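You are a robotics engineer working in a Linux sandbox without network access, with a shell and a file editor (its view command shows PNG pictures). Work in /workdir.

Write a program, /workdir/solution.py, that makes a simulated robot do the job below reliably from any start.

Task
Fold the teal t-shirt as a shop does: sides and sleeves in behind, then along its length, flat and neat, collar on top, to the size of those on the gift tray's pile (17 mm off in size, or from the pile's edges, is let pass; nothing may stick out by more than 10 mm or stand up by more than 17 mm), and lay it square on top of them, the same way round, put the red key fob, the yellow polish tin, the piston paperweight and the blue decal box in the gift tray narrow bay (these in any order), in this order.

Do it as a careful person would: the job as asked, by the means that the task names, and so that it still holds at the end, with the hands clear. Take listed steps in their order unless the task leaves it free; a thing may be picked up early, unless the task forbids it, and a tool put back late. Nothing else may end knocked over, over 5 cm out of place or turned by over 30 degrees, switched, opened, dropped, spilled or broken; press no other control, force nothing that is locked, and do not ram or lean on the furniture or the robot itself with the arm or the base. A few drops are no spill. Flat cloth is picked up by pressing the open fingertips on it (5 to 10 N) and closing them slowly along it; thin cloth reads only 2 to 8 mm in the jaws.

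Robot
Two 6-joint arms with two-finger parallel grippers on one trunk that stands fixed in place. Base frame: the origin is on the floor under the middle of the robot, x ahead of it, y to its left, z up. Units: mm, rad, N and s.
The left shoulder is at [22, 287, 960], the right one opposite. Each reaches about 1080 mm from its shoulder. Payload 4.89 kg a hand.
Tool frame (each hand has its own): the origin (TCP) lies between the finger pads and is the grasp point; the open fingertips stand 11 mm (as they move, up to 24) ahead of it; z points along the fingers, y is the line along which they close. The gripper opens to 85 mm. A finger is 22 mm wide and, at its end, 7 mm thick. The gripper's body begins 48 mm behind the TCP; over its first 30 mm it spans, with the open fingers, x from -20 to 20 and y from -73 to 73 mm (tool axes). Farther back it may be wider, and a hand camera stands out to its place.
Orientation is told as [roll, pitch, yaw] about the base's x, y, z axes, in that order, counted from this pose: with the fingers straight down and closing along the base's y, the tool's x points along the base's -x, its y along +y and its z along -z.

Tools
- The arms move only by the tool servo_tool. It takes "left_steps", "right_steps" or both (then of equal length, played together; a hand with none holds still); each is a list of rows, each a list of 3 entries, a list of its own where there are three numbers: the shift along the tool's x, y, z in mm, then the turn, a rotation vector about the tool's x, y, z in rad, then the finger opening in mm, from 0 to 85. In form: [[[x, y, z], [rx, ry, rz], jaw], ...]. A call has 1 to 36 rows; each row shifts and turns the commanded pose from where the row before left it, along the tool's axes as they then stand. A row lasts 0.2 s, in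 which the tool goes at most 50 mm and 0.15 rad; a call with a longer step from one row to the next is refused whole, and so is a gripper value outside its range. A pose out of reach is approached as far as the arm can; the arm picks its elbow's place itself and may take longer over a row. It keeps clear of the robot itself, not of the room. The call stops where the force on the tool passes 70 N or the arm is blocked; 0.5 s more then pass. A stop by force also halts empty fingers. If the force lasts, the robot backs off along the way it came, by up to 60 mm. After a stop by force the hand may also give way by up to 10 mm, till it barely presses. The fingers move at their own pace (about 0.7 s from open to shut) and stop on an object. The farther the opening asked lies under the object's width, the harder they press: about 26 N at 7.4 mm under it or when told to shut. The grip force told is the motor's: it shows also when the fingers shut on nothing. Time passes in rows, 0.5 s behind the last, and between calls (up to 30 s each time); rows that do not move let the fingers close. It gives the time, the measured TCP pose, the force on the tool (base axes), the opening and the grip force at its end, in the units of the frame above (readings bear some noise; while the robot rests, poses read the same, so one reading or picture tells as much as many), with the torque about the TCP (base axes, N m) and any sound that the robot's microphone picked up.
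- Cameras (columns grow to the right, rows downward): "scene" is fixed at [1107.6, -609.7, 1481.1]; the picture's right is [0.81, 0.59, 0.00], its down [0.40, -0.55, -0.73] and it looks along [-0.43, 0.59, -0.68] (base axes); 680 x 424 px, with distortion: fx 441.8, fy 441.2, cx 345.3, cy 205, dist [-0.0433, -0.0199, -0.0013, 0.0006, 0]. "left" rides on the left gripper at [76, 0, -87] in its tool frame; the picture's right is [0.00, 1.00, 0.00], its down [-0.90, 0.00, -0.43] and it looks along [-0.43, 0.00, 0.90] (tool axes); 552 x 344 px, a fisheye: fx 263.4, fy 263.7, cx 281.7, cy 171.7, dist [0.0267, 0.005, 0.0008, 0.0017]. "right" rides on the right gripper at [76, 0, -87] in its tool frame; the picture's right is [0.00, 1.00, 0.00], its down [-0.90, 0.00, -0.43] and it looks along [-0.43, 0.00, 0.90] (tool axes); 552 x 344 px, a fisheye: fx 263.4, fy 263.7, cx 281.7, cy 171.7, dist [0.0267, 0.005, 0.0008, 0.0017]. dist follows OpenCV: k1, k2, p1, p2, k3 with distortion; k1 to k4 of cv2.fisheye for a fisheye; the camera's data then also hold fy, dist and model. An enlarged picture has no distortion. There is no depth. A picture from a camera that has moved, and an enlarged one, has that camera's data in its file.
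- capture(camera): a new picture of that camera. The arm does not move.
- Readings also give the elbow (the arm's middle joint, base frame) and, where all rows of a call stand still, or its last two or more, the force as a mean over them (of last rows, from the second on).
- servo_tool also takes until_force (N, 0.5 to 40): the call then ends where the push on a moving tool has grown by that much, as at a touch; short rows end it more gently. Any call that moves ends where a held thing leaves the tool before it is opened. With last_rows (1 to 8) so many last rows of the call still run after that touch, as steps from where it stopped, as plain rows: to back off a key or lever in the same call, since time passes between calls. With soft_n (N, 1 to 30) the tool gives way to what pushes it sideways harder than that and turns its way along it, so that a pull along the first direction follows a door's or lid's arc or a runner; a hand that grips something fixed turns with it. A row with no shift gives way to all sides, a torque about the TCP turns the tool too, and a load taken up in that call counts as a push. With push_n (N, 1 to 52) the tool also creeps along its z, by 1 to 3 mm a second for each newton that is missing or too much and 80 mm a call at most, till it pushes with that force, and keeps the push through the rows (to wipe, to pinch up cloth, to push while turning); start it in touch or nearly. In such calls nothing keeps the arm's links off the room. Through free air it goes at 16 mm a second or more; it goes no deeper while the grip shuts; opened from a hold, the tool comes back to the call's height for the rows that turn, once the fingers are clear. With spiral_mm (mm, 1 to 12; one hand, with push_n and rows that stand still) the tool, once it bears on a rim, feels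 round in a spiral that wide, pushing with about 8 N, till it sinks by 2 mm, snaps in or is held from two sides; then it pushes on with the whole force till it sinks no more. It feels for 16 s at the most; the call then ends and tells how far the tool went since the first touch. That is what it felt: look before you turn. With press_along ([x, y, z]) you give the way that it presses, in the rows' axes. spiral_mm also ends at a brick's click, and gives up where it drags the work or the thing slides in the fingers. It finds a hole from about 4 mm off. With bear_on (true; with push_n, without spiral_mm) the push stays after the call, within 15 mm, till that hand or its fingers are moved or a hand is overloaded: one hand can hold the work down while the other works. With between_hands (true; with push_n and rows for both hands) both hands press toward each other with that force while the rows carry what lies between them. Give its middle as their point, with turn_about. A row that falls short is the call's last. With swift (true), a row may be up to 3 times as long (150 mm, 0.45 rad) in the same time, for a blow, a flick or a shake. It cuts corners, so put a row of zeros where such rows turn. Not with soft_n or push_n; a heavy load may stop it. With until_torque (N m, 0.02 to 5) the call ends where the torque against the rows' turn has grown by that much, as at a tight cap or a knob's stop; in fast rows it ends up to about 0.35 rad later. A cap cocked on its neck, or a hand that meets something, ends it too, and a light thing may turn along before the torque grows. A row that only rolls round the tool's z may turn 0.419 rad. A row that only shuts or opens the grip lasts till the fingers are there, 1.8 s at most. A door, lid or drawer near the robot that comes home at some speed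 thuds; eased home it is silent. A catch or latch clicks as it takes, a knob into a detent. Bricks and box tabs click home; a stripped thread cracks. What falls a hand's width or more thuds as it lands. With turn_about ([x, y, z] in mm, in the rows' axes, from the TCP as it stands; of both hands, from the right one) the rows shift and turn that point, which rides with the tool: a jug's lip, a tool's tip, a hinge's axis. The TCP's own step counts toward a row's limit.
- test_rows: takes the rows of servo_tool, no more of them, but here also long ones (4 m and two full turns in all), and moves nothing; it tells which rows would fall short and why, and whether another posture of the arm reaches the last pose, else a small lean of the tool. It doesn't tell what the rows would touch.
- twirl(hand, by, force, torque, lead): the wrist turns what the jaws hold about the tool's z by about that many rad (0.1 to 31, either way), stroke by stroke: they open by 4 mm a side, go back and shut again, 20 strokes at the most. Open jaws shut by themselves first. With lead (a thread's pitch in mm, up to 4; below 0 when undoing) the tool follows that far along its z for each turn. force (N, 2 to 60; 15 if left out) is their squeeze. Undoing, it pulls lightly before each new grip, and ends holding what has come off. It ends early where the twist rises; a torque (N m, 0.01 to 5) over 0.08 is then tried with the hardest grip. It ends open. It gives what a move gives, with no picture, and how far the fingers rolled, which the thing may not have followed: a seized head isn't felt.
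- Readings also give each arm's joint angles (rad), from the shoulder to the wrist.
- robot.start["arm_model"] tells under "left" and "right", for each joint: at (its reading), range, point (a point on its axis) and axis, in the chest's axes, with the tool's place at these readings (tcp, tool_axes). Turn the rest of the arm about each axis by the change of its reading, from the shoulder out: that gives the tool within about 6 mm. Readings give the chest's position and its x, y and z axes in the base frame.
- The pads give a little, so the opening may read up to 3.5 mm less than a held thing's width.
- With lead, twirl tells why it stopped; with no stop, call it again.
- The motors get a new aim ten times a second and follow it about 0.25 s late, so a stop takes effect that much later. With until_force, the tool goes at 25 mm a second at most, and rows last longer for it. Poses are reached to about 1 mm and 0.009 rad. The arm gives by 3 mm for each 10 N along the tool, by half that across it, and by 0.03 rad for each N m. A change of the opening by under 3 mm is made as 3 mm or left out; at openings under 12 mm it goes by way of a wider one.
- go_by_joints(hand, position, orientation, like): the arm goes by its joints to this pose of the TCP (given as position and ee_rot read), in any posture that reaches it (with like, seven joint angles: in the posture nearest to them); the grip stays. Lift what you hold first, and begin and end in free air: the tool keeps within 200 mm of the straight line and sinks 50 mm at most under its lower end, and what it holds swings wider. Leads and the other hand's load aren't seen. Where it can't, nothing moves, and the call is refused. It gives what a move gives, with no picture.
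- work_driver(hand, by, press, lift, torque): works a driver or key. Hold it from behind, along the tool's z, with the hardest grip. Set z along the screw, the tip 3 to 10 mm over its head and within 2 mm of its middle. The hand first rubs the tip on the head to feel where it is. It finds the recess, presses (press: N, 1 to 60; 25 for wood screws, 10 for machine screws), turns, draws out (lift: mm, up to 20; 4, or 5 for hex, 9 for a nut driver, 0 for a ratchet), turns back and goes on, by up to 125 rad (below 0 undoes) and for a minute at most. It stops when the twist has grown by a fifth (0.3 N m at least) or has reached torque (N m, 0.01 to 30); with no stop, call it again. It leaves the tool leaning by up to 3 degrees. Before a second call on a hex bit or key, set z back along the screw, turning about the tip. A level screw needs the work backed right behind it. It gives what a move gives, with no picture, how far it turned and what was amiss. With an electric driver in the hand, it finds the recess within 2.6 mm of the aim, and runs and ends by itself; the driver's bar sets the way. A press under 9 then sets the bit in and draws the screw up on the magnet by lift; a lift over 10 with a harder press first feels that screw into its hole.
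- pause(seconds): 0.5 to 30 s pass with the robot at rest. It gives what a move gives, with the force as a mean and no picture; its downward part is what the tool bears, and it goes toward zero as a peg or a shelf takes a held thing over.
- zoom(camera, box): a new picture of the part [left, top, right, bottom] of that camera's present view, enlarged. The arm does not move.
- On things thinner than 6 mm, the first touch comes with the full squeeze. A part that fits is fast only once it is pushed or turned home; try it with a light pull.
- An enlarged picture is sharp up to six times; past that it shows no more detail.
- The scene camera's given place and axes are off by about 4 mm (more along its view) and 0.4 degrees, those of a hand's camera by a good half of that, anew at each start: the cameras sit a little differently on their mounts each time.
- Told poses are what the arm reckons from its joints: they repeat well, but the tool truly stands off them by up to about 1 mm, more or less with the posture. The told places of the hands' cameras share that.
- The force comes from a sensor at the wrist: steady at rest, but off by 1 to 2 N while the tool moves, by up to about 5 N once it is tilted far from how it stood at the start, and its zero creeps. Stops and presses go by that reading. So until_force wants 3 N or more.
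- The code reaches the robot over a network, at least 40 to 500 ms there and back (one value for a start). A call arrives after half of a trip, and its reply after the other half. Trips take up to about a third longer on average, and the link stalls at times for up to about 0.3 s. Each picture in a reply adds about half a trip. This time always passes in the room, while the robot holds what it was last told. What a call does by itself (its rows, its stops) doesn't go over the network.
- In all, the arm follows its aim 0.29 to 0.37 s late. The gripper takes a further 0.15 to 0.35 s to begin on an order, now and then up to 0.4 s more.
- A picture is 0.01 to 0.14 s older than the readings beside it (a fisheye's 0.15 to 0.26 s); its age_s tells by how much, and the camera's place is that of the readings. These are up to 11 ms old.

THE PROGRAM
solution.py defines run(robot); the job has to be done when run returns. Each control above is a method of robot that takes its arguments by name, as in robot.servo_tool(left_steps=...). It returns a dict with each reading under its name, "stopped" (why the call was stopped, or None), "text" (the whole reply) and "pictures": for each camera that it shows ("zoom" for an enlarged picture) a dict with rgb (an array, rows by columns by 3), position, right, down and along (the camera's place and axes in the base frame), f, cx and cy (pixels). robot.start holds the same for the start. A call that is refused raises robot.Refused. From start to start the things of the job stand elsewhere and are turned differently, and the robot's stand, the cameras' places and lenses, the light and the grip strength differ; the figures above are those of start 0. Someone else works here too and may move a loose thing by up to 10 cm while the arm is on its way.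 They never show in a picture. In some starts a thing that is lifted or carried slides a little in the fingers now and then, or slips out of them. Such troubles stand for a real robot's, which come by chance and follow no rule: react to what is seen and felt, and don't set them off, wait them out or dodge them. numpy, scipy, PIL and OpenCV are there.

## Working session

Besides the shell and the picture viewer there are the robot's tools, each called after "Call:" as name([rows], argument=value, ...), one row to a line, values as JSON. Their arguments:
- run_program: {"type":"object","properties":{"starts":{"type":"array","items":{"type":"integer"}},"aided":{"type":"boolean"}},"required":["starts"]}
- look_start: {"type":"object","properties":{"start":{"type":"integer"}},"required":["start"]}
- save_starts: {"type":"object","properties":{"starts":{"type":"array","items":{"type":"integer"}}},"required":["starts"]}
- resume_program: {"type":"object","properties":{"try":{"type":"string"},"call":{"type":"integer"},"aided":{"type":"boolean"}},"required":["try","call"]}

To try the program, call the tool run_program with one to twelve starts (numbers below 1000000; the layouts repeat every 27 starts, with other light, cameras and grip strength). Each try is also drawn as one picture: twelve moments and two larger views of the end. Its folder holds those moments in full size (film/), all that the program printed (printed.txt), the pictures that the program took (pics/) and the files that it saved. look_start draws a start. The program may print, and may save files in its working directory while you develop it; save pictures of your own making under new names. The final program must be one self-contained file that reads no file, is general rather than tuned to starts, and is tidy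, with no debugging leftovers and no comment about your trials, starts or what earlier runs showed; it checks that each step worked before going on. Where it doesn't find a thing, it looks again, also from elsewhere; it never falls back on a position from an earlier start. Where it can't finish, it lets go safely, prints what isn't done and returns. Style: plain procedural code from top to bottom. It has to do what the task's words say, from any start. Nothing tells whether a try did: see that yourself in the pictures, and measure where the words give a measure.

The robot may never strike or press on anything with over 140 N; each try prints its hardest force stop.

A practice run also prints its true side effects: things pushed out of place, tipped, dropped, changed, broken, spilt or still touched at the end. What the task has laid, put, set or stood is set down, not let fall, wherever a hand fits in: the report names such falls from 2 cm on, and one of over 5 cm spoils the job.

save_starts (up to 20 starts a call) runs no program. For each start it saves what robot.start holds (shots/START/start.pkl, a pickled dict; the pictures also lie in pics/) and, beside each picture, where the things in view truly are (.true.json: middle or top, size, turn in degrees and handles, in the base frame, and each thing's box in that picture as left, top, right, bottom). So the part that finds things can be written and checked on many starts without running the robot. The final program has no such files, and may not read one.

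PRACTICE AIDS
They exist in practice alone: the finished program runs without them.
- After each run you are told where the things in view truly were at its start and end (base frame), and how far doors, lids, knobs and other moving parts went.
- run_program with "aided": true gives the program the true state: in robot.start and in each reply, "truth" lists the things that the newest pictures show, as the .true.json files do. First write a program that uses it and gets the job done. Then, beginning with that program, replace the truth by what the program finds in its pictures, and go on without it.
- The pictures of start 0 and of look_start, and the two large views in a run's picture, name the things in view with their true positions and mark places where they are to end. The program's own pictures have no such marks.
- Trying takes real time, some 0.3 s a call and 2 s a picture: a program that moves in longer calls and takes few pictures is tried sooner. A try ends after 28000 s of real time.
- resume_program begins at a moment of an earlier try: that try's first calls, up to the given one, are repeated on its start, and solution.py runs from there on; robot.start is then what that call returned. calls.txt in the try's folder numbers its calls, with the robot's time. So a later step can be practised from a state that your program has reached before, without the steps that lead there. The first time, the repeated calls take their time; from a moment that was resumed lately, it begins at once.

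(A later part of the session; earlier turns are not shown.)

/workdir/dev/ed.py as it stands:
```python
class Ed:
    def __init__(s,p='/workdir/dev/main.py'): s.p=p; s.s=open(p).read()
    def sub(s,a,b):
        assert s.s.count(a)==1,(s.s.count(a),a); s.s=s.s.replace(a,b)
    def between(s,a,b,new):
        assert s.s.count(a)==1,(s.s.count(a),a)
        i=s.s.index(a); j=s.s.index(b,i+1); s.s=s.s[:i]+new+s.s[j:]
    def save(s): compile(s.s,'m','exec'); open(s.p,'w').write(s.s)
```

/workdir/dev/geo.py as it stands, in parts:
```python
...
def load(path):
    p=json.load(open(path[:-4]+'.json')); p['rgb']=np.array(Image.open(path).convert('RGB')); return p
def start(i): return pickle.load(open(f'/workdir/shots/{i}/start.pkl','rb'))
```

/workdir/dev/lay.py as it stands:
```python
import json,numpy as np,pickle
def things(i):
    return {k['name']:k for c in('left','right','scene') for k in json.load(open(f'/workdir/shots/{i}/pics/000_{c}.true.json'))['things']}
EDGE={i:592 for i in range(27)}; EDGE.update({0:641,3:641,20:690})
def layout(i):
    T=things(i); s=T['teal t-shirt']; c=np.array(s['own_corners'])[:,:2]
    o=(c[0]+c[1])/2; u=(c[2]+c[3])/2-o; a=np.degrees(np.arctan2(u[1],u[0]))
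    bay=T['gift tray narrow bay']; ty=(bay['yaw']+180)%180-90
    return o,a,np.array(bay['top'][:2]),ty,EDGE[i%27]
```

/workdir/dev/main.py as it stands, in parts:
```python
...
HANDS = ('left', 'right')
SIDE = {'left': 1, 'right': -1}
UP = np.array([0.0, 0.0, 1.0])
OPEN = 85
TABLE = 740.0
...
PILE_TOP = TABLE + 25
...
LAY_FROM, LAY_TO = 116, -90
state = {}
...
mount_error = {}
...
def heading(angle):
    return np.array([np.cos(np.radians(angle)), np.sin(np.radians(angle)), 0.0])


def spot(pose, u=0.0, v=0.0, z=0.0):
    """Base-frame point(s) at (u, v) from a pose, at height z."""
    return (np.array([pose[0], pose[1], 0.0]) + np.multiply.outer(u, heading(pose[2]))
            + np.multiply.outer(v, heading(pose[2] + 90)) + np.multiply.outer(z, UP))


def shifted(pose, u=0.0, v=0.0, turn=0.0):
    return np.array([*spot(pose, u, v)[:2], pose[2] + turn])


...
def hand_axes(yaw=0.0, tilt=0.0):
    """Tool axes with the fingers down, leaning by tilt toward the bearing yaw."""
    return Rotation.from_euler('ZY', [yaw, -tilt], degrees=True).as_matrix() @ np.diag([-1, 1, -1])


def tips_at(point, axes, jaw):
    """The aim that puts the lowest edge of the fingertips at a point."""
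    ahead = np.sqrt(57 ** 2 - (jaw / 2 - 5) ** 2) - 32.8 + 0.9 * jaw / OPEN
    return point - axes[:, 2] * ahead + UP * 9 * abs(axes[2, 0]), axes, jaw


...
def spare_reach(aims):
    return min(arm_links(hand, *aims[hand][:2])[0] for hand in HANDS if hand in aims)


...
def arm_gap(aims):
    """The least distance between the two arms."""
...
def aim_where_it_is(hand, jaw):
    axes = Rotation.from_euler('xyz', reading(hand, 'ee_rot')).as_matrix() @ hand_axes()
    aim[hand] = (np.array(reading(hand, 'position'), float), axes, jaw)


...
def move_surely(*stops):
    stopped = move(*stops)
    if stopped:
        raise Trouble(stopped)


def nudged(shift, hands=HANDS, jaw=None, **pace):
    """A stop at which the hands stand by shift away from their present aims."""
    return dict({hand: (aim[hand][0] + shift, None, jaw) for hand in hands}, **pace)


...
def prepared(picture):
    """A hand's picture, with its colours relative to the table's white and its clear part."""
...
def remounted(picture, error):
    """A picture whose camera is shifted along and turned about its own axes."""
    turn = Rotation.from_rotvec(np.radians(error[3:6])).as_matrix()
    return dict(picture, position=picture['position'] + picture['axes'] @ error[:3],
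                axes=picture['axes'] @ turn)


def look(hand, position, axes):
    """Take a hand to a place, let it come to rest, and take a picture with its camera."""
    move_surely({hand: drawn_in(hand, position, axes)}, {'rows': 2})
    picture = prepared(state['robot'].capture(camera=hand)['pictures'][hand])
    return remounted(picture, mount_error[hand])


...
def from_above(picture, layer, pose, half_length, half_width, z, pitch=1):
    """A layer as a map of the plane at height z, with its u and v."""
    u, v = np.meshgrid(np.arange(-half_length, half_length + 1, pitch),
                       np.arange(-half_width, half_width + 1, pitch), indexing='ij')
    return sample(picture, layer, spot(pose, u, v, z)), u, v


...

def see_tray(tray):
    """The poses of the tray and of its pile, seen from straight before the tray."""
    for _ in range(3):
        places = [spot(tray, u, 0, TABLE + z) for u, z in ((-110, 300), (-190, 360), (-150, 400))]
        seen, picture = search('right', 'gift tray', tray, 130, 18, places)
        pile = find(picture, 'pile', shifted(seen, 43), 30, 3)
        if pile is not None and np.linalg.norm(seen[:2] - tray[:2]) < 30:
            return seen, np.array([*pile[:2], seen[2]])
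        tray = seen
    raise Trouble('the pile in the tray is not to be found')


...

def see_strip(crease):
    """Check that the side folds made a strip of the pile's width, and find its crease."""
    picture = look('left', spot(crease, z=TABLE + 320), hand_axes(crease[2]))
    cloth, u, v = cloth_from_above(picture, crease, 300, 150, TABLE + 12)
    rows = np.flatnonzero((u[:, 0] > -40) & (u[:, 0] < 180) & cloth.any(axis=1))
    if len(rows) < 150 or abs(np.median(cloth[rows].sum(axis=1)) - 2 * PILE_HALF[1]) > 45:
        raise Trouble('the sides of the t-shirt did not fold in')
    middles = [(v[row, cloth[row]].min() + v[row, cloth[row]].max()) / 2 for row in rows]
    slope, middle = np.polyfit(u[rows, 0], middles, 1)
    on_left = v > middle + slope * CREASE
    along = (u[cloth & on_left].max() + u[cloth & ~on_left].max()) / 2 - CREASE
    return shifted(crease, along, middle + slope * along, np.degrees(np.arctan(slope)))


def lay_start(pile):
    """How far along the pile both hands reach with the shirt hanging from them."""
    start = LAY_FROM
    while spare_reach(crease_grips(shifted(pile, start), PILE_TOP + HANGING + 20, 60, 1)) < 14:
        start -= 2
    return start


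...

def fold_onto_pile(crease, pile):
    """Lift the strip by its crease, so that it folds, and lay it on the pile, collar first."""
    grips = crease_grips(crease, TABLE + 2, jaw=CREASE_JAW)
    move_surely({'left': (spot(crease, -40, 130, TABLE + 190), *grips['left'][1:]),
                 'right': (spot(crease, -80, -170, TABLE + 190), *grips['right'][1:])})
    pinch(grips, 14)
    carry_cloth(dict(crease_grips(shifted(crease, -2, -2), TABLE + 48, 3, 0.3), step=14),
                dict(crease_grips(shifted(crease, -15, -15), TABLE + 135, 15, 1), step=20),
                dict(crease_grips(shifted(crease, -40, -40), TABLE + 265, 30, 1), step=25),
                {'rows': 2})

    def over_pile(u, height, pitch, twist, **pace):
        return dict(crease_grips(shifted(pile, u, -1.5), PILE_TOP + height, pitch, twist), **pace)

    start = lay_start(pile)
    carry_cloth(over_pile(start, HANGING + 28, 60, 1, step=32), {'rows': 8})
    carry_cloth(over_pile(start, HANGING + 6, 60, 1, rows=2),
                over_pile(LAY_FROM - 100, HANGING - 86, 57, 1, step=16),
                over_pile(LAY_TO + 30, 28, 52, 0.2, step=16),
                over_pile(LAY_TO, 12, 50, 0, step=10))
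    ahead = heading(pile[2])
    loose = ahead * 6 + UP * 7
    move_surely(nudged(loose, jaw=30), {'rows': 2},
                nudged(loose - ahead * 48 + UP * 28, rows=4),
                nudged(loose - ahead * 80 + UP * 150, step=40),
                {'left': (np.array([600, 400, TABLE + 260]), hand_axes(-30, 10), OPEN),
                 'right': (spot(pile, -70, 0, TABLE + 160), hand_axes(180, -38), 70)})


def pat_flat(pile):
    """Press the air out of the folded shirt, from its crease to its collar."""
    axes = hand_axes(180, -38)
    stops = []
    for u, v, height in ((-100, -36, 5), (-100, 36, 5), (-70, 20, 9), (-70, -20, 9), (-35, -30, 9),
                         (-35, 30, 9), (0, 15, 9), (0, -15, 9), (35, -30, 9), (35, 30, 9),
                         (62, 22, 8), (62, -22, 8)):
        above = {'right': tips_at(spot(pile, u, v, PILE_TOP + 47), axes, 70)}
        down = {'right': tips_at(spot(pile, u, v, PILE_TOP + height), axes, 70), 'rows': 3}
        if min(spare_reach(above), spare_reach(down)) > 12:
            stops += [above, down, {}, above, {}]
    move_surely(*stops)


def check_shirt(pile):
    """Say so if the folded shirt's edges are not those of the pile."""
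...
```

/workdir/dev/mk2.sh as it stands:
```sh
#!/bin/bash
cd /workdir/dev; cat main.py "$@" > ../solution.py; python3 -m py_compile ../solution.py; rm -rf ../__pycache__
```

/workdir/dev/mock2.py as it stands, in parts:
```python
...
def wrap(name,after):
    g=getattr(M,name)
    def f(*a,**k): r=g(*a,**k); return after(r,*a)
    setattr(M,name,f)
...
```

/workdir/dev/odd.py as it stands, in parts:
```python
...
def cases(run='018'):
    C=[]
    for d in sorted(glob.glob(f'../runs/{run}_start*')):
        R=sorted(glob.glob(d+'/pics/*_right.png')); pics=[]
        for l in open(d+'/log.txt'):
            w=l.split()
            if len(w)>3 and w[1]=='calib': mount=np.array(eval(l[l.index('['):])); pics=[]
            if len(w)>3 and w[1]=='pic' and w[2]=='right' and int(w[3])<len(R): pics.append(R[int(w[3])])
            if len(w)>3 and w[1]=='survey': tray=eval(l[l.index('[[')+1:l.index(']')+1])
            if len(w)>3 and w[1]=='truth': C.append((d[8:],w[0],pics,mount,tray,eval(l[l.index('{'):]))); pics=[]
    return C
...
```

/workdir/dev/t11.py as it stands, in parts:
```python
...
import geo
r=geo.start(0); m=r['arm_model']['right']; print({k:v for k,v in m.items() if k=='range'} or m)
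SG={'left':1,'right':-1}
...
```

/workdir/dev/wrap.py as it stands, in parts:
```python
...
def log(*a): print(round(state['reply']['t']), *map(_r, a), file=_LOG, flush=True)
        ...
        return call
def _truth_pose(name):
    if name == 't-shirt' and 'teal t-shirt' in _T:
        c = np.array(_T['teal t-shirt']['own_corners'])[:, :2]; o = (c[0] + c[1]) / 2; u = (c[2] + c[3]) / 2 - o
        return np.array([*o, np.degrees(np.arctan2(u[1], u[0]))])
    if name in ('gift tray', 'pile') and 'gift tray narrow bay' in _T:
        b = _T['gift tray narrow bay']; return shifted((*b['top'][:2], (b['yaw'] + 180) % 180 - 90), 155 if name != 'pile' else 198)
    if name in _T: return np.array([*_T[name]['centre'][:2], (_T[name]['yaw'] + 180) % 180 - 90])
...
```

View /workdir/dev/o.png

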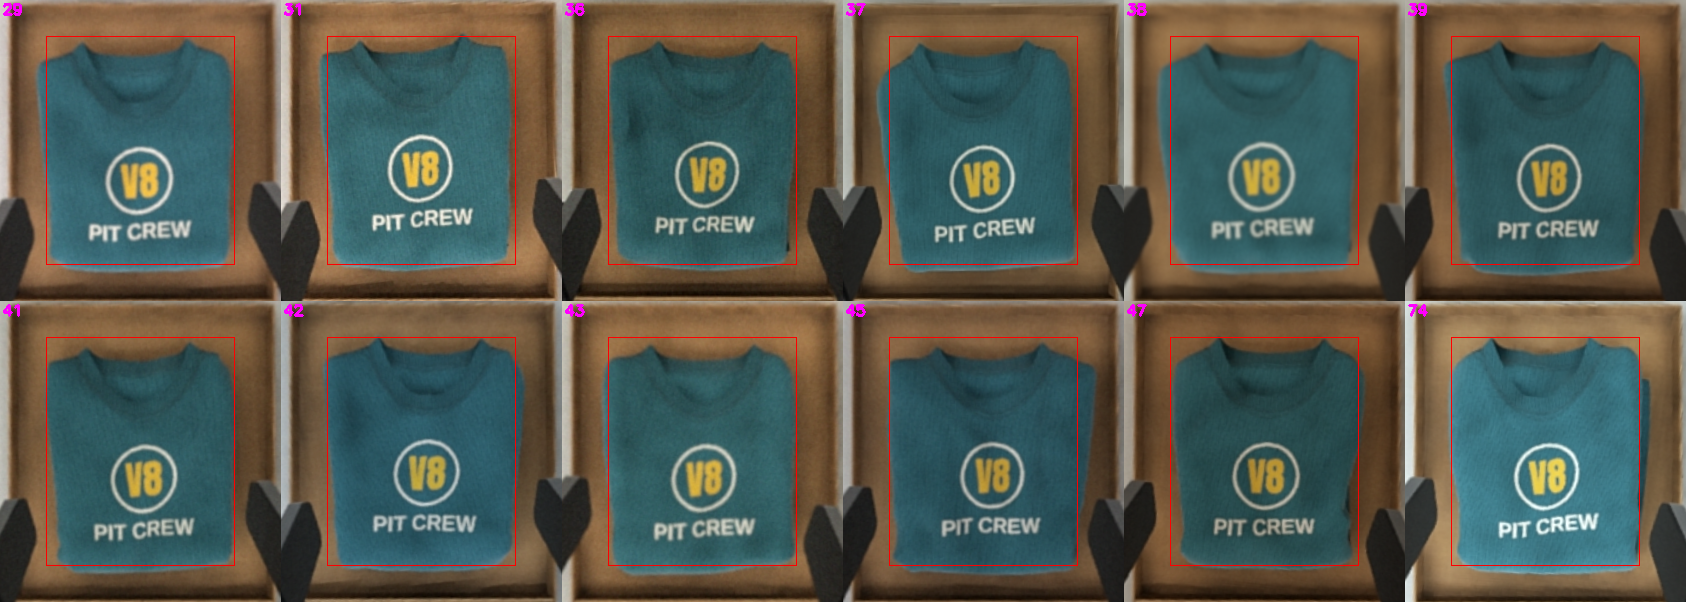

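```bash
cd /workdir/dev; python3 - <<'E'
from lay import *
for i in range(27):
    T=things(i)
    for n in T:
        if 'folded' in n: print(i,{k:v for k,v in T[n].items() if k not in('box','name')}, T.get('gift tray',{}).get('centre'),T.get('gift tray',{}).get('yaw'))
E
grep check_shirt ../runs/019_start45/log.txt; tail -1 ../runs/019_start45/log.txt | cut -c1-900; cat size.py; ls ../runs/019_start45 ../runs/019_start45/film
```

```text
6 {'centre': [961.0, 61.0, 754.0], 'size': [189.0, 229.0, 21.0], 'yaw': -91.0, 'tilt': 0, 'foot_top_z': [744.0, 765.0]} [918.0, 60.0, 751.0] -90.0
13 {'centre': [966.0, -163.0, 754.0], 'size': [189.0, 229.0, 21.0], 'yaw': -98.0, 'tilt': 0, 'foot_top_z': [744.0, 765.0]} [923.0, -158.0, 751.0] -97.0
16 {'centre': [899.0, -38.0, 754.0], 'size': [189.0, 229.0, 21.0], 'yaw': -84.0, 'tilt': 0, 'foot_top_z': [744.0, 765.0]} [857.0, -44.0, 751.0] -83.0
19 {'centre': [868.0, -81.0, 754.0], 'size': [189.0, 229.0, 21.0], 'yaw': -91.0, 'tilt': 0, 'foot_top_z': [744.0, 765.0]} [826.0, -82.0, 751.0] -90.0
143 check_shirt None call 53 {'corners': [[800.0, -186.0, 775.0], [1000.0, -201.0, 774.0], [994.0, 1.0, 789.0], [803.0, -9.0, 783.0]], 'top_z': 795.0, 'own_corners': [[988.0, -56.0, 776.0], [989.0, -121.0, 778.0], [957.0, -70.0, 781.0], [941.0, -99.0, 770.0]], 'neck': [1008.0, -94.0, 766.0]}
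281 {'teal t-shirt': {'centre': [899.0, -98.0, 776.0], 'corners': [[800.0, -186.0, 775.0], [1000.0, -201.0, 774.0], [994.0, 1.0, 789.0], [803.0, -9.0, 783.0]], 'top_z': 795.0, 'own_corners': [[988.0, -56.0, 776.0], [989.0, -121.0, 778.0], [957.0, -70.0, 781.0], [941.0, -99.0, 770.0]], 'lies_open': 0.29, 'neck': [1008.0, -94.0, 766.0]}, 'red key fob': {'centre': [716.0, -201.0, 752.0], 'yaw': -177.0, 'tilt': 0, 'foot_top_z': [744.0, 761.0]}, 'gift tray narrow bay': {'top': [712.0, -104.0, 744.0], 'yaw': -87.0}, 'yellow polish tin': {'centre': [710.0, -71.0, 755.0], 'yaw': 1.0, 'tilt': 0, 'foot_top_z': [744.0, 766.0]}, 'piston paperweight': {'centre': [708.0, -1.0, 763.0], 'yaw': 12.0, 'tilt': 0, 'foot_top_z': [744.0, 783.0]}, 'blue decal box': {'centre': [713.0, -133.0, 754.0], 'yaw': -87.0, 'tilt': 0, 'foot_top_z': [744.0, 764.0]}, 'gift tray': {'centre': [867.0, -96.0, 751.0], 'yaw': -8
import sys,glob,ast,numpy as np
from lay import layout
for d in sorted(glob.glob(f'../runs/{sys.argv[1]}_start*'),key=lambda s:int(s.split('start')[1])):
    k=int(d.split('start')[1]); L=[l for l in open(d+'/log.txt') if l.startswith('final')]
    if not L: print(k,'-'); continue
    t=ast.literal_eval(L[-1][6:L[-1].index('}')+1]); o,a,B,ty,E=layout(k%27); e=np.array([np.cos(np.radians(ty)),np.sin(np.radians(ty))]); n=np.array([-e[1],e[0]]); c=B+198*e
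    f=lambda P:[(int(round((np.array(p[:2])-c)@e)),int(round((np.array(p[:2])-c)@n)),int(p[2])) for p in P]
    print(k,'top',t['top_z'],'corners',f(t['corners']),'own',f(t['own_corners']),'neck',f([t['neck']]))
../runs/019_start45:
calls.txt
film
film.png
log.txt
pics
printed.txt
solution.py

../runs/019_start45/film:
00_0s.png
01_24s.png
02_44s.png
03_64s.png
04_87s.png
05_107s.png
06_128s.png
07_159s.png
08_188s.png
09_223s.png
10_266s.png
11_282s.png
```

View /workdir/runs/019_start45/film.png

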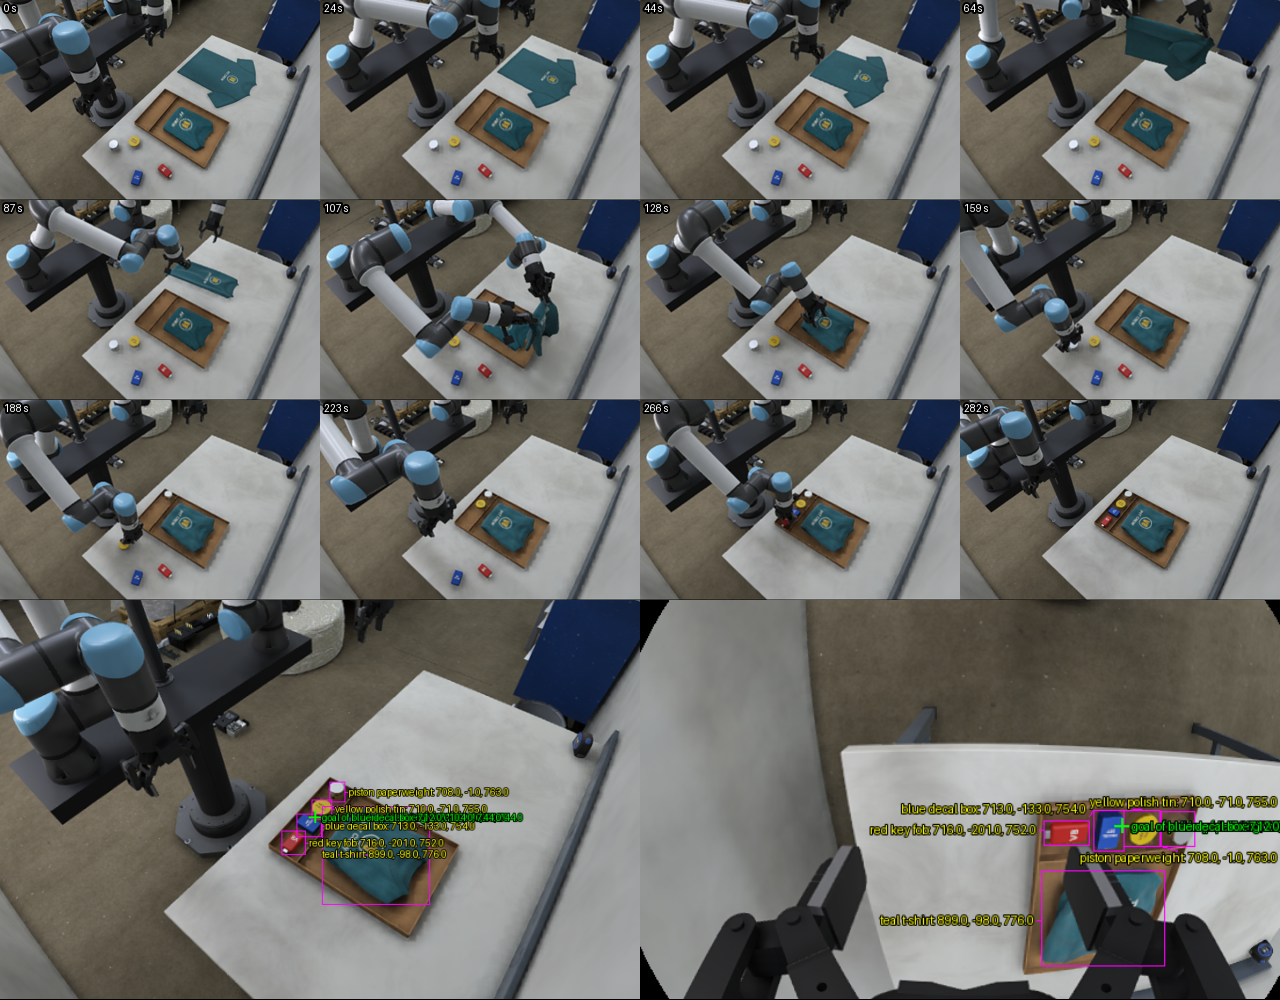

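```bash
cd /workdir/dev; cat > mkres.py <<'E'
import sys,glob,numpy as np
run,body=sys.argv[1],sys.argv[2]; D={}
for d in glob.glob(f'../runs/{run}_start*'):
    k=int(d.split('start')[1]); e={'mount':{},'call':{}}
    for l in open(d+'/log.txt'):
        w=l.split()
        if len(w)>3 and w[1]=='calib': e['mount'][w[2]]=eval(l[l.index('['):])
        if len(w)>3 and w[1]=='see_tray': e['tray'],e['pile']=eval(l[l.index('['):l.index(']]')+2])
        if len(w)>3 and w[1]=='see_strip': e['crease']=eval(l[l.index('['):l.index(']')+1])
        if len(w)>3 and w[1] in('see_strip','fold_onto_pile','pat_flat','check_shirt'): e['call'][w[1]]=int(w[w.index('call')+1])
    D[k]=e
print({k:D[k]['call'] for k in map(int,sys.argv[3:])})
open('res.py','w').write(f'\n_D = {D!r}\n'+'''
_k = int(os.getcwd().split('start')[-1].split('_')[0]); _E = _D[_k]
def _run(robot):
    state.update({'robot': robot, 'reply': robot.start, 'to do': []})
    for hand in HANDS:
        aim_where_it_is(hand, OPEN); mount_error[hand] = np.array(_E['mount'][hand]); log('calib', hand, _E['mount'][hand])
    log('see_tray', [_E['tray'], _E['pile']], 'call', 0)
    body(np.array(_E['tray']), np.array(_E['pile']), np.array(_E['crease']))
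'''+open(body).read())
E
cat > b1.py <<'E'
def square_up(pile, half=89, stations=(20, 50, 80)):
    axes = hand_axes(pile[2] + 180, -45)
    def beside(u, v, z, **pace):
        return dict({hand: tips_at(spot(pile, u, (v + 7) * SIDE[hand], z), axes, 0) for hand in HANDS}, **pace)
    stops = [beside(stations[0], 120, PILE_TOP + 90)]
    for u in stations:
        stops += [beside(u, 120, PILE_TOP + 2, step=25), beside(u, half, PILE_TOP + 2, step=8), {}, beside(u, 120, PILE_TOP + 2, step=16)]
    log('reach', [round(spare_reach(s)) for s in stops if s], [round(arm_gap(s)) for s in stops if s])
    move_surely(*stops, nudged(UP * 0), beside(stations[-1] - 60, 120, PILE_TOP + 120))
    move_surely({'left': (np.array([600, 400, TABLE + 260]), hand_axes(-30, 10), OPEN)})
def body(tray, pile, crease):
    check_shirt(pile)
    move_surely({'left': (spot(pile, -120, 230, TABLE + 200), hand_axes(-100, 0), 0), 'right': (spot(pile, -50, -130, TABLE + 190), None, 0)})
    square_up(pile)
    check_shirt(pile)
    pat_flat(pile)
    check_shirt(pile)
E
python3 mkres.py 019 b1.py 45 37 38 74 39; ./mk2.sh wrap.py res.py; python3 - <<'E'
from main import *
from lay import layout
for i in (0,3,6,13,20,23,10,18,17,4):
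    o,a,B,ty,E=layout(i); pile=shifted((*B,ty),198); s=np.zeros(3)
    if lay_start(pile)<LAY_FROM-10:
        while lay_start(pile+s)<LAY_FROM: s+=3*heading(ty+165)
    pile=pile+s; out=[]
    for t in (38,45,52):
        st={h:tips_at(spot(pile,80,127*SIDE[h],PILE_TOP+2),hand_axes(ty+180,-t),0) for h in HANDS}
        s2={h:tips_at(spot(pile,80,96*SIDE[h],PILE_TOP+2),hand_axes(ty+180,-t),0) for h in HANDS}
        out.append(([round(spare_reach({h:st[h]})) for h in HANDS],round(spare_reach(s2)),round(arm_gap(s2))))
    print(i,out)
E
grep -h "joint" ../runs/019_start45/calls.txt | head -2 | cut -c1-300; sed -n 48,54p ../runs/019_start45/calls.txt | cut -c1-200
```

```text
{45: {'see_strip': 39, 'fold_onto_pile': 48, 'pat_flat': 51, 'check_shirt': 53}, 37: {'see_strip': 45, 'fold_onto_pile': 54, 'pat_flat': 57, 'check_shirt': 59}, 38: {'see_strip': 39, 'fold_onto_pile': 48, 'pat_flat': 51, 'check_shirt': 53}, 74: {'see_strip': 45, 'fold_onto_pile': 54, 'pat_flat': 57, 'check_shirt': 59}, 39: {'see_strip': 39, 'fold_onto_pile': 48, 'pat_flat': 51, 'check_shirt': 53}}
0 [([41, 98], 31, 108), ([54, 111], 44, 108), ([62, 118], 52, 108)]
3 [([36, 102], 24, 108), ([49, 115], 37, 108), ([56, 123], 44, 108)]
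6 [([80, 34], 21, 108), ([94, 47], 34, 108), ([102, 54], 41, 108)]
13 [([37, 156], 25, 108), ([50, 168], 38, 108), ([57, 175], 45, 108)]
20 [([41, 45], 26, 107), ([53, 59], 37, 107), ([59, 68], 44, 108)]
23 [([105, 106], 93, 108), ([119, 118], 104, 108), ([126, 125], 111, 108)]
10 [([28, 137], 12, 107), ([40, 151], 23, 107), ([46, 159], 30, 107)]
18 [([53, 109], 37, 107), ([65, 123], 49, 107), ([71, 131], 55, 108)]
17 [([36, 67], 24, 108), ([49, 80], 37, 108), ([56, 88], 44, 108)]
4 [([39, 82], 30, 108), ([52, 95], 43, 108), ([61, 102], 51, 108)]
48 119.3 s servo_tool
49 128.4 s servo_tool
50 136.6 s servo_tool
51 140.8 s servo_tool
52 142.9 s servo_tool
53 143.2 s capture
54 149.4 s servo_tool
```

Call:
resume_program(try="019_start45", call=53, aided=true)

```text
start 45: the program crashed; ended at 151 s after 4 calls; force stops 0; side effects: none; picture: runs/020_start45/film.png
truly, at the start (base frame, mm): teal t-shirt middle [858.0, 367.0, 742.0], its own corners (two of the hem, then the upper outer ends) [[628.0, 536.0, 742.0], [623.0, 203.0, 742.0], [968.0, 113.0, 743.0], [976.0, 617.0, 743.0]], the middle of its top edge [1060.0, 364.0, 742.0], 100% lying open; red key fob middle [948.0, -339.0, 748.0], turned -95.0 degrees; gift tray narrow bay top [712.0, -104.0, 744.0], turned -87.0 degrees; yellow polish tin middle [746.0, -321.0, 751.0], turned 7.0 degrees; piston paperweight middle [688.0, -397.0, 759.0], turned 9.0 degrees; blue decal box middle [869.0, -437.0, 750.0], turned -157.0 degrees
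truly, at the end (base frame, mm): teal t-shirt middle [899.0, -98.0, 776.0], its own corners (two of the hem, then the upper outer ends) [[988.0, -56.0, 776.0], [989.0, -121.0, 778.0], [957.0, -70.0, 781.0], [941.0, -99.0, 770.0]], the middle of its top edge [1008.0, -94.0, 766.0], 29% lying open; red key fob middle [948.0, -339.0, 748.0], turned -95.0 degrees; gift tray narrow bay top [712.0, -104.0, 744.0], turned -87.0 degrees; yellow polish tin middle [746.0, -321.0, 751.0], turned 7.0 degrees; piston paperweight middle [688.0, -397.0, 759.0], turned 9.0 degrees; blue decal box middle [869.0, -437.0, 750.0], turned -157.0 degrees; folded teal t-shirt middle [909.0, -93.0, 754.0], turned -88.0 degrees; gift tray middle [867.0, -96.0, 751.0], turned -87.0 degrees
Traceback (most recent call last):
  File "solution.py", line 1016, in run
    try: _run(spy)
         ~~~~^^^^^
  File "solution.py", line 1030, in _run
    body(np.array(_E['tray']), np.array(_E['pile']), np.array(_E['crease']))
    ~~~~^^^^^^^^^^^^^^^^^^^^^^^^^^^^^^^^^^^^^^^^^^^^^^^^^^^^^^^^^^^^^^^^^^^^
  File "solution.py", line 1044, in body
    square_up(pile)
    ~~~~~~~~~^^^^^^
  File "solution.py", line 1039, in square_up
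    move_surely(*stops, nudged(UP * 0), beside(stations[-1] - 60, 120, PILE_TOP + 120))
    ~~~~~~~~~~~^^^^^^^^^^^^^^^^^^^^^^^^^^^^^^^^^^^^^^^^^^^^^^^^^^^^^^^^^^^^^^^^^^^^^^^^
  File "solution.py", line 188, in move_surely
    raise Trouble(stopped)
<run_path>.Trouble: a hand fell short of its aim
```

Call:
resume_program(try="019_start38", call=53, aided=true)

```text
start 38: the program ran to its end; ended at 184 s after 14 calls; force stops 0; side effects: none; picture: runs/021_start38/film.png
truly, at the start (base frame, mm): teal t-shirt middle [846.0, 434.0, 742.0], its own corners (two of the hem, then the upper outer ends) [[624.0, 614.0, 742.0], [605.0, 282.0, 742.0], [945.0, 176.0, 743.0], [974.0, 680.0, 743.0]], the middle of its top edge [1048.0, 423.0, 742.0], 100% lying open; red key fob middle [814.0, -247.0, 748.0], turned -65.0 degrees; gift tray narrow bay top [752.0, -48.0, 744.0], turned -86.0 degrees; yellow polish tin middle [639.0, -191.0, 751.0], turned 49.0 degrees; piston paperweight middle [724.0, -314.0, 759.0], turned -168.0 degrees; blue decal box middle [916.0, -260.0, 750.0], turned -133.0 degrees; gift tray middle [907.0, -37.0, 751.0], turned -86.0 degrees
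truly, at the end (base frame, mm): teal t-shirt middle [937.0, -29.0, 776.0], its own corners (two of the hem, then the upper outer ends) [[1032.0, -8.0, 774.0], [1038.0, -46.0, 771.0], [973.0, 28.0, 778.0], [978.0, -54.0, 773.0]], the middle of its top edge [1047.0, -19.0, 768.0], 28% lying open; red key fob middle [814.0, -247.0, 748.0], turned -65.0 degrees; gift tray narrow bay top [752.0, -48.0, 744.0], turned -86.0 degrees; yellow polish tin middle [639.0, -191.0, 751.0], turned 49.0 degrees; piston paperweight middle [724.0, -314.0, 759.0], turned -168.0 degrees; blue decal box middle [916.0, -260.0, 750.0], turned -133.0 degrees; folded teal t-shirt middle [949.0, -32.0, 754.0], turned -86.0 degrees; gift tray middle [907.0, -37.0, 751.0], turned -86.0 degrees
```

```bash
cd /workdir/dev; cat ../runs/020_start45/log.txt | cut -c1-260 | head -12; cat ../runs/021_start38/log.txt | cut -c1-260 | grep -v "^... {"; cat ../runs/020_start45/calls.txt | tail -5; cat > seq.py <<'E'
import glob,sys
from geo import load
from main import *
rows=[]
for name in sys.argv[1:]:
    d='../runs/'+name; ims=[]; mount={}
    R=sorted(glob.glob(d+'/pics/*_right.png')); n=sum(' pic right' in l for l in open(d+'/log.txt')); R=R[-n:]; i=0
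    for l in open(d+'/log.txt'):
        w=l.split()
        if len(w)>3 and w[1]=='pic' and w[2]=='right': i+=1
        if len(w)>3 and w[1]=='calib': mount[w[2]]=np.array(eval(l[l.index('['):]))
        if len(w)>3 and w[1]=='see_tray': pile=eval(l[l.index('['):l.index(']]')+2])[1]
        if len(w)>2 and w[1]=='check_shirt':
            p=remounted(prepared(load(R[i-1])),mount['right']); im=np.ascontiguousarray(from_above(p,p['rgb'],pile,150,140,PILE_TOP+12)[0])
            cv2.rectangle(im,(46,36),(234,264),(255,0,0),1); im=np.ascontiguousarray(im[::-1,::-1]); cv2.putText(im,name,(2,14),0,.5,(255,0,255),1); ims.append(im)
    rows+=ims
n=min(6,len(rows))
while len(rows)%n: rows.append(rows[0]*0)
cv2.imwrite('o.png',np.vstack([np.hstack(rows[i:i+n]) for i in range(0,len(rows),n)])[...,::-1])
E
python3 seq.py 021_start38; python3 - <<'E'
import cv2,glob,numpy as np
a=cv2.imread('o.png'); F=sorted(glob.glob('../runs/021_start38/film/*.png')); print(F)
b=cv2.imread(sorted(glob.glob('../runs/020_start45/film/*.png'))[-1]); c=cv2.imread(F[4])
r=np.hstack([b,c]); a=np.pad(a,((0,0),(0,r.shape[1]-a.shape[1]),(0,0))); cv2.imwrite('o.png',np.vstack([a,r]))
E
```

```text
143 calib left [0.05, -1.12, -7.95, -0.03, -0.03, -0.01]
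143 calib right [1.71, 0.66, -2.56, 0.03, 0.07, -0.12]
143 see_tray [[866.4, -97.4, 3.1], [910.7, -93.3, 3.1]] call 0
145   pic right 1 call 2
145 cloth u -120 104 v -110 92 widths 173 176 184 187 193 198 199 201
145 check_shirt None call 2 {'corners': [[800.0, -186.0, 775.0], [1000.0, -201.0, 774.0], [994.0, 1.0, 789.0], [803.0, -9.0, 783.0]], 'top_z': 795.0, 'own_corners': [[988.0, -56.0, 776.0], [989.0, -121.0, 778.0], [957.0, -70.0, 781.0], [941.0, -99.0, 770.0]], 
148 reach [119, 116, 99, 116, 90, 74] [169, 169, 107, 169, 169, 107]
150 Traceback (most recent call last):
  File "solution.py", line 1016, in run
    try: _run(spy)
         ~~~~^^^^^
  File "solution.py", line 1030, in _run
137 calib left [0.78, 0.83, 0.43, -0.31, 0.03, 0.18]
137 calib right [2.66, -0.18, 0.26, -0.32, 0.22, 0.13]
137 see_tray [[906.8, -36.0, 4.1], [950.5, -31.2, 4.1]] call 0
138   pic right 1 call 2
138 cloth u -119 106 v -91 103 widths 162 174 175 179 188 191 193 192
138 check_shirt None call 2 {'corners': [[843.0, -121.0, 776.0], [1045.0, -116.0, 785.0], [1026.0, 78.0, 774.0], [841.0, 46.0, 777.0]], 'top_z': 796.0, 'own_corners': [[1032.0, -8.0, 775.0], [1038.0, -46.0, 771.0], [973.0, 28.0, 778.0], [979.0, -54.0, 773.0]],
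142 reach [112, 109, 94, 109, 82, 67] [170, 170, 108, 170, 170, 108]
160   pic right 2 call 8
160 cloth u -119 106 v -89 98 widths 162 174 175 178 185 186 187 184
160 check_shirt None call 8 {'corners': [[843.0, -121.0, 777.0], [1045.0, -116.0, 784.0], [1025.0, 74.0, 768.0], [840.0, 46.0, 777.0]], 'top_z': 796.0, 'own_corners': [[1032.0, -9.0, 775.0], [1038.0, -46.0, 771.0], [974.0, 28.0, 779.0], [979.0, -55.0, 773.0]],
181 pat_flat None call 11 gap 70.5
183   pic right 3 call 13
183 cloth u -119 107 v -89 102 widths 164 175 175 178 187 189 190 188
183 check_shirt None call 13 {'corners': [[843.0, -121.0, 777.0], [1045.0, -116.0, 783.0], [1025.0, 77.0, 769.0], [839.0, 46.0, 777.0]], 'top_z': 795.0, 'own_corners': [[1032.0, -8.0, 774.0], [1038.0, -46.0, 771.0], [973.0, 28.0, 778.0], [978.0, -54.0, 773.0]]
183 END
183   pic scene 1 call 14
53 143.2 s capture
54 144.9 s servo_tool
55 145.2 s capture
56 148.2 s servo_tool
57 150.4 s servo_tool
['../runs/021_start38/film/00_0s.png', '../runs/021_start38/film/01_14s.png', '../runs/021_start38/film/02_32s.png', '../runs/021_start38/film/03_46s.png', '../runs/021_start38/film/04_61s.png', '../runs/021_start38/film/05_77s.png', '../runs/021_start38/film/06_98s.png', '../runs/021_start38/film/07_114s.png', '../runs/021_start38/film/08_131s.png', '../runs/021_start38/film/09_150s.png', '../runs/021_start38/film/10_181s.png', '../runs/021_start38/film/11_184s.png']
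```

View /workdir/dev/o.png

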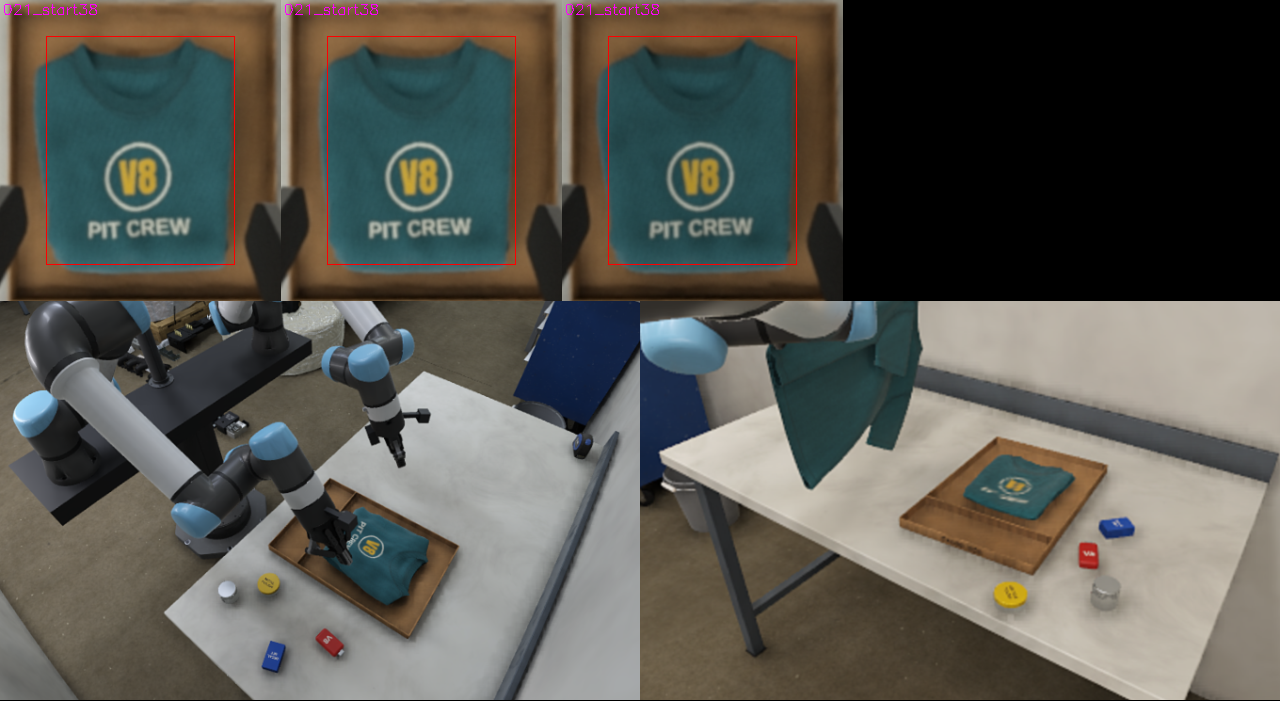

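```bash
cd /workdir/dev; python3 - <<'E'
from ed import Ed
w=Ed('/workdir/dev/wrap.py')
w.sub("def _truth_pose(name):","""_move = move
def move(*a, **k):
    r = _move(*a, **k)
    if r and 'short' in r: log('STOP short', state['reply']['text'].replace('\\n', ' ')[:900])
    return r
def _truth_pose(name):""")
w.save()
import pickle
s=pickle.load(open('/workdir/shots/0/start.pkl','rb')); print([j['range'] for j in s['arm_model']['left']['joints']] if 'joints' in s['arm_model']['left'] else s['arm_model']['left'])
E
cat > b1.py <<'E'
def square_up(pile, half=84, stations=(10, 45, 78)):
    forward = Rotation.from_euler('ZY', [pile[2], -45], degrees=True).as_matrix()
    def beside(u, v, z, **pace):
        return dict(left=tips_at(spot(pile, u, v + 11, z + 5), forward @ hand_axes(-90), 0), right=tips_at(spot(pile, u, -v - 7, z), forward @ hand_axes(180), 0), **pace)
    stops = [beside(stations[0], 114, PILE_TOP + 90)]
    for u in stations:
        stops += [beside(u, 114, PILE_TOP + 2, step=25), beside(u, half, PILE_TOP + 2, step=8), {}, beside(u, 114, PILE_TOP + 2, step=16)]
    log('reach', [round(spare_reach(s)) for s in stops if s], [round(arm_gap(s)) for s in stops if s])
    move_surely(*stops, beside(stations[-1] - 60, 114, PILE_TOP + 120))
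    move_surely({'left': (np.array([600, 400, TABLE + 260]), hand_axes(-30, 10), OPEN)})
def body(tray, pile, crease):
    check_shirt(pile)
    move_surely({'left': (spot(pile, -120, 230, TABLE + 200), hand_axes(-70, 10), 0), 'right': (spot(pile, -50, -130, TABLE + 190), None, 0)})
    square_up(pile)
    check_shirt(pile)
    state['robot'].pause(seconds=20)
    check_shirt(pile)
E
python3 mkres.py 019 b1.py; ./mk2.sh wrap.py res.py
```

```text
{'at': [0.27559, 0.12479, 0.0, 1.62647, 1.75109, 1.57097, 0.27524], 'range': [[-2.96706, 2.96706], [-1.65806, 1.95477], [0.0, 0.0], [0.03491, 2.86234], [-1.15192, 4.76475], [-2.96706, 2.96706], [-3.05433, 3.05433]], 'point': [[60.0, 420.0, 0.0], [22.5, 287.2, 0.0], [22.5, 287.2, 0.0], [109.0, 398.9, 421.7], [480.1, 293.9, 351.3], [445.6, 171.7, 351.3], [541.8, 144.5, 251.3]], 'axis': [[0.0, 0.0, -1.0], [0.2721, 0.9623, 0.0], [0.0, 0.0, 0.0], [0.2721, 0.9623, 0.0], [-0.2721, -0.9623, 0.0], [0.9623, -0.2721, -0.0002], [0.0002, -0.0002, 1.0]], 'slides': [False, False, False, False, False, False, False], 'tcp': [541.7, 144.6, 109.2], 'tool_axes': [[-1.0, 0.0003, 0.0002], [0.0003, 1.0, 0.0002], [-0.0002, 0.0002, -1.0]]}
{}
```

Call:
resume_program(try="019_start45", call=53, aided=true)

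```text
start 45: the program crashed; ended at 151 s after 4 calls; force stops 0; side effects: none; picture: runs/022_start45/film.png
truly, at the start (base frame, mm): teal t-shirt middle [858.0, 367.0, 742.0], its own corners (two of the hem, then the upper outer ends) [[628.0, 536.0, 742.0], [623.0, 203.0, 742.0], [968.0, 113.0, 743.0], [976.0, 617.0, 743.0]], the middle of its top edge [1060.0, 364.0, 742.0], 100% lying open; red key fob middle [948.0, -339.0, 748.0], turned -95.0 degrees; gift tray narrow bay top [712.0, -104.0, 744.0], turned -87.0 degrees; yellow polish tin middle [746.0, -321.0, 751.0], turned 7.0 degrees; piston paperweight middle [688.0, -397.0, 759.0], turned 9.0 degrees; blue decal box middle [869.0, -437.0, 750.0], turned -157.0 degrees
truly, at the end (base frame, mm): teal t-shirt middle [899.0, -98.0, 776.0], its own corners (two of the hem, then the upper outer ends) [[988.0, -56.0, 776.0], [989.0, -121.0, 778.0], [957.0, -70.0, 781.0], [941.0, -99.0, 770.0]], the middle of its top edge [1008.0, -94.0, 766.0], 29% lying open; red key fob middle [948.0, -339.0, 748.0], turned -95.0 degrees; gift tray narrow bay top [712.0, -104.0, 744.0], turned -87.0 degrees; yellow polish tin middle [746.0, -321.0, 751.0], turned 7.0 degrees; piston paperweight middle [688.0, -397.0, 759.0], turned 9.0 degrees; blue decal box middle [869.0, -437.0, 750.0], turned -157.0 degrees; folded teal t-shirt middle [909.0, -93.0, 754.0], turned -88.0 degrees; gift tray middle [867.0, -96.0, 751.0], turned -87.0 degrees
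Traceback (most recent call last):
  File "solution.py", line 1021, in run
    try: _run(spy)
         ~~~~^^^^^
  File "solution.py", line 1035, in _run
    body(np.array(_E['tray']), np.array(_E['pile']), np.array(_E['crease']))
    ~~~~^^^^^^^^^^^^^^^^^^^^^^^^^^^^^^^^^^^^^^^^^^^^^^^^^^^^^^^^^^^^^^^^^^^^
  File "solution.py", line 1049, in body
    square_up(pile)
    ~~~~~~~~~^^^^^^
  File "solution.py", line 1044, in square_up
    move_surely(*stops, beside(stations[-1] - 60, 114, PILE_TOP + 120))
    ~~~~~~~~~~~^^^^^^^^^^^^^^^^^^^^^^^^^^^^^^^^^^^^^^^^^^^^^^^^^^^^^^^^
  File "solution.py", line 188, in move_surely
    raise Trouble(stopped)
<run_path>.Trouble: a hand fell short of its aim
```

Call:
resume_program(try="019_start38", call=53, aided=true)

```text
start 38: the program ran to its end; ended at 179 s after 12 calls; force stops 0; side effects: none; picture: runs/023_start38/film.png
truly, at the start (base frame, mm): teal t-shirt middle [846.0, 434.0, 742.0], its own corners (two of the hem, then the upper outer ends) [[624.0, 614.0, 742.0], [605.0, 282.0, 742.0], [945.0, 176.0, 743.0], [974.0, 680.0, 743.0]], the middle of its top edge [1048.0, 423.0, 742.0], 100% lying open; red key fob middle [814.0, -247.0, 748.0], turned -65.0 degrees; gift tray narrow bay top [752.0, -48.0, 744.0], turned -86.0 degrees; yellow polish tin middle [639.0, -191.0, 751.0], turned 49.0 degrees; piston paperweight middle [724.0, -314.0, 759.0], turned -168.0 degrees; blue decal box middle [916.0, -260.0, 750.0], turned -133.0 degrees; gift tray middle [907.0, -37.0, 751.0], turned -86.0 degrees
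truly, at the end (base frame, mm): teal t-shirt middle [937.0, -30.0, 777.0], its own corners (two of the hem, then the upper outer ends) [[1032.0, -9.0, 774.0], [1038.0, -46.0, 770.0], [973.0, 27.0, 780.0], [978.0, -54.0, 773.0]], the middle of its top edge [1047.0, -21.0, 767.0], 27% lying open; red key fob middle [814.0, -247.0, 748.0], turned -65.0 degrees; gift tray narrow bay top [752.0, -48.0, 744.0], turned -86.0 degrees; yellow polish tin middle [639.0, -191.0, 751.0], turned 49.0 degrees; piston paperweight middle [724.0, -314.0, 759.0], turned -168.0 degrees; blue decal box middle [916.0, -260.0, 750.0], turned -133.0 degrees; folded teal t-shirt middle [949.0, -32.0, 754.0], turned -86.0 degrees; gift tray middle [907.0, -37.0, 751.0], turned -86.0 degrees
```

```bash
cd /workdir/dev; grep STOP ../runs/022_start45/log.txt | cut -c1-1100; grep -E "cloth|check" ../runs/023_start38/log.txt | cut -c1-170; cat ../runs/022_start45/calls.txt | tail -3
```

```text
150 STOP short t: 150.4 left_position: [837.1, 81.5, 909.3] left_ee_rot: [0.396, -0.117, -1.388] left_contact_force: [0.4, 0.5, 0.7] left_ft_torque: [-0.05, 0.09, -0.05] left_finger_gap: 0.0 left_finger_force: 11.5 left_joint angles: [0.274, 0.782, 0.0, 1.239, 2.426, 1.644, -1.107] left_elbow: [345.8, 332.0, 1261.9] right_position: [881.8, -219.8, 913.0] right_ee_rot: [-0.007, 0.63, 3.133] right_contact_force: [0.5, -0.4, -0.3] right_ft_torque: [0.06, 0.03, -0.02] right_finger_gap: 0.0 right_finger_force: 13.1 right_joint angles: [0.096, 0.752, 0.0, 1.417, 2.796, 1.627, -3.056] right_elbow: [347.9, -384.9, 1269.9] right hand out of reach, approached as far as the arm can: row 3 (row 3: joint 6 at its end (1 is at the shoulder); short by 11.0 mm and 0.052 rad) left joints allow a turn about the tool's z of: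 [1.92, -4.014] right joints allow a turn about the tool's z of: [6.109, 0.0] chest position: [-0.
138 cloth u -119 106 v -90 103 widths 162 174 176 179 188 191 193 192
138 check_shirt None call 2 {'corners': [[843.0, -121.0, 776.0], [1045.0, -116.0, 785.0], [1026.0, 78.0, 774.0], [841.0, 46.0, 777.0]], 'top_z': 796.0, 'own_corners': [[1
156 cloth u -119 106 v -89 93 widths 162 172 173 178 179 181 181 177
156 check_shirt None call 8 {'corners': [[843.0, -121.0, 776.0], [1045.0, -116.0, 783.0], [1031.0, 67.0, 775.0], [840.0, 46.0, 778.0]], 'top_z': 798.0, 'own_corners': [[1
178 cloth u -119 106 v -89 93 widths 163 172 174 178 179 180 181 178
178 check_shirt None call 11 {'corners': [[843.0, -121.0, 776.0], [1045.0, -116.0, 783.0], [1031.0, 67.0, 775.0], [840.0, 46.0, 778.0]], 'top_z': 798.0, 'own_corners': [[
55 145.2 s capture
56 148.7 s servo_tool
57 150.4 s servo_tool
```

```bash
cd /workdir/dev; cat > b1.py <<'E'
def square_up(pile, half=85, stations=(10, 45, 78)):
    forward = Rotation.from_euler('ZY', [pile[2], -45], degrees=True).as_matrix()
    def beside(u, v, z, **pace):
        return dict({hand: tips_at(spot(pile, u, (v + 11) * SIDE[hand], z + 5), forward @ hand_axes(-90 * SIDE[hand]), 0) for hand in HANDS}, **pace)
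    stops = [beside(stations[0], 114, PILE_TOP + 90)]
    for u in stations:
        stops += [beside(u, 114, PILE_TOP + 2, step=25), beside(u, half, PILE_TOP + 2, step=8), {}, beside(u, 114, PILE_TOP + 2, step=16)]
    log('reach', [round(spare_reach(s)) for s in stops if s], [round(arm_gap(s)) for s in stops if s])
    move_surely(*stops, beside(stations[-1] - 60, 114, PILE_TOP + 120))
    move_surely({'left': (np.array([600, 400, TABLE + 260]), hand_axes(-30, 10), OPEN)})
def body(tray, pile, crease):
    check_shirt(pile)
    move_surely({'left': (spot(pile, -120, 230, TABLE + 200), hand_axes(-70, 10), 0), 'right': (spot(pile, -50, -130, TABLE + 190), hand_axes(130, -10), 0)})
    square_up(pile)
    check_shirt(pile)
    for v in (-250, 250):
        hand = 'right' if v < 0 else 'left'
        look(hand, spot(pile, -10, v * .8, TABLE + 130), Rotation.from_euler('Z', pile[2], degrees=True).as_matrix() @ hand_axes(90 * SIDE[hand], -30))
E
python3 mkres.py 019 b1.py; ./mk2.sh wrap.py res.py; sed -i 's/    for v in (-250, 250):/    for v in ():/' res.py; ./mk2.sh wrap.py res.py
```

```text
{}
```

Call:
resume_program(try="019_start45", call=53, aided=true)

```text
start 45: the program ran to its end; ended at 168 s after 9 calls; force stops 0; side effects: none; picture: runs/024_start45/film.png
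truly, at the start (base frame, mm): teal t-shirt middle [858.0, 367.0, 742.0], its own corners (two of the hem, then the upper outer ends) [[628.0, 536.0, 742.0], [623.0, 203.0, 742.0], [968.0, 113.0, 743.0], [976.0, 617.0, 743.0]], the middle of its top edge [1060.0, 364.0, 742.0], 100% lying open; red key fob middle [948.0, -339.0, 748.0], turned -95.0 degrees; gift tray narrow bay top [712.0, -104.0, 744.0], turned -87.0 degrees; yellow polish tin middle [746.0, -321.0, 751.0], turned 7.0 degrees; piston paperweight middle [688.0, -397.0, 759.0], turned 9.0 degrees; blue decal box middle [869.0, -437.0, 750.0], turned -157.0 degrees
truly, at the end (base frame, mm): teal t-shirt middle [898.0, -97.0, 776.0], its own corners (two of the hem, then the upper outer ends) [[988.0, -56.0, 775.0], [989.0, -120.0, 779.0], [958.0, -69.0, 781.0], [941.0, -98.0, 770.0]], the middle of its top edge [1008.0, -94.0, 766.0], 29% lying open; red key fob middle [948.0, -339.0, 748.0], turned -95.0 degrees; gift tray narrow bay top [712.0, -104.0, 744.0], turned -87.0 degrees; yellow polish tin middle [746.0, -321.0, 751.0], turned 7.0 degrees; piston paperweight middle [688.0, -397.0, 759.0], turned 9.0 degrees; blue decal box middle [869.0, -437.0, 750.0], turned -157.0 degrees; folded teal t-shirt middle [909.0, -93.0, 754.0], turned -88.0 degrees; gift tray middle [867.0, -96.0, 751.0], turned -87.0 degrees
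```

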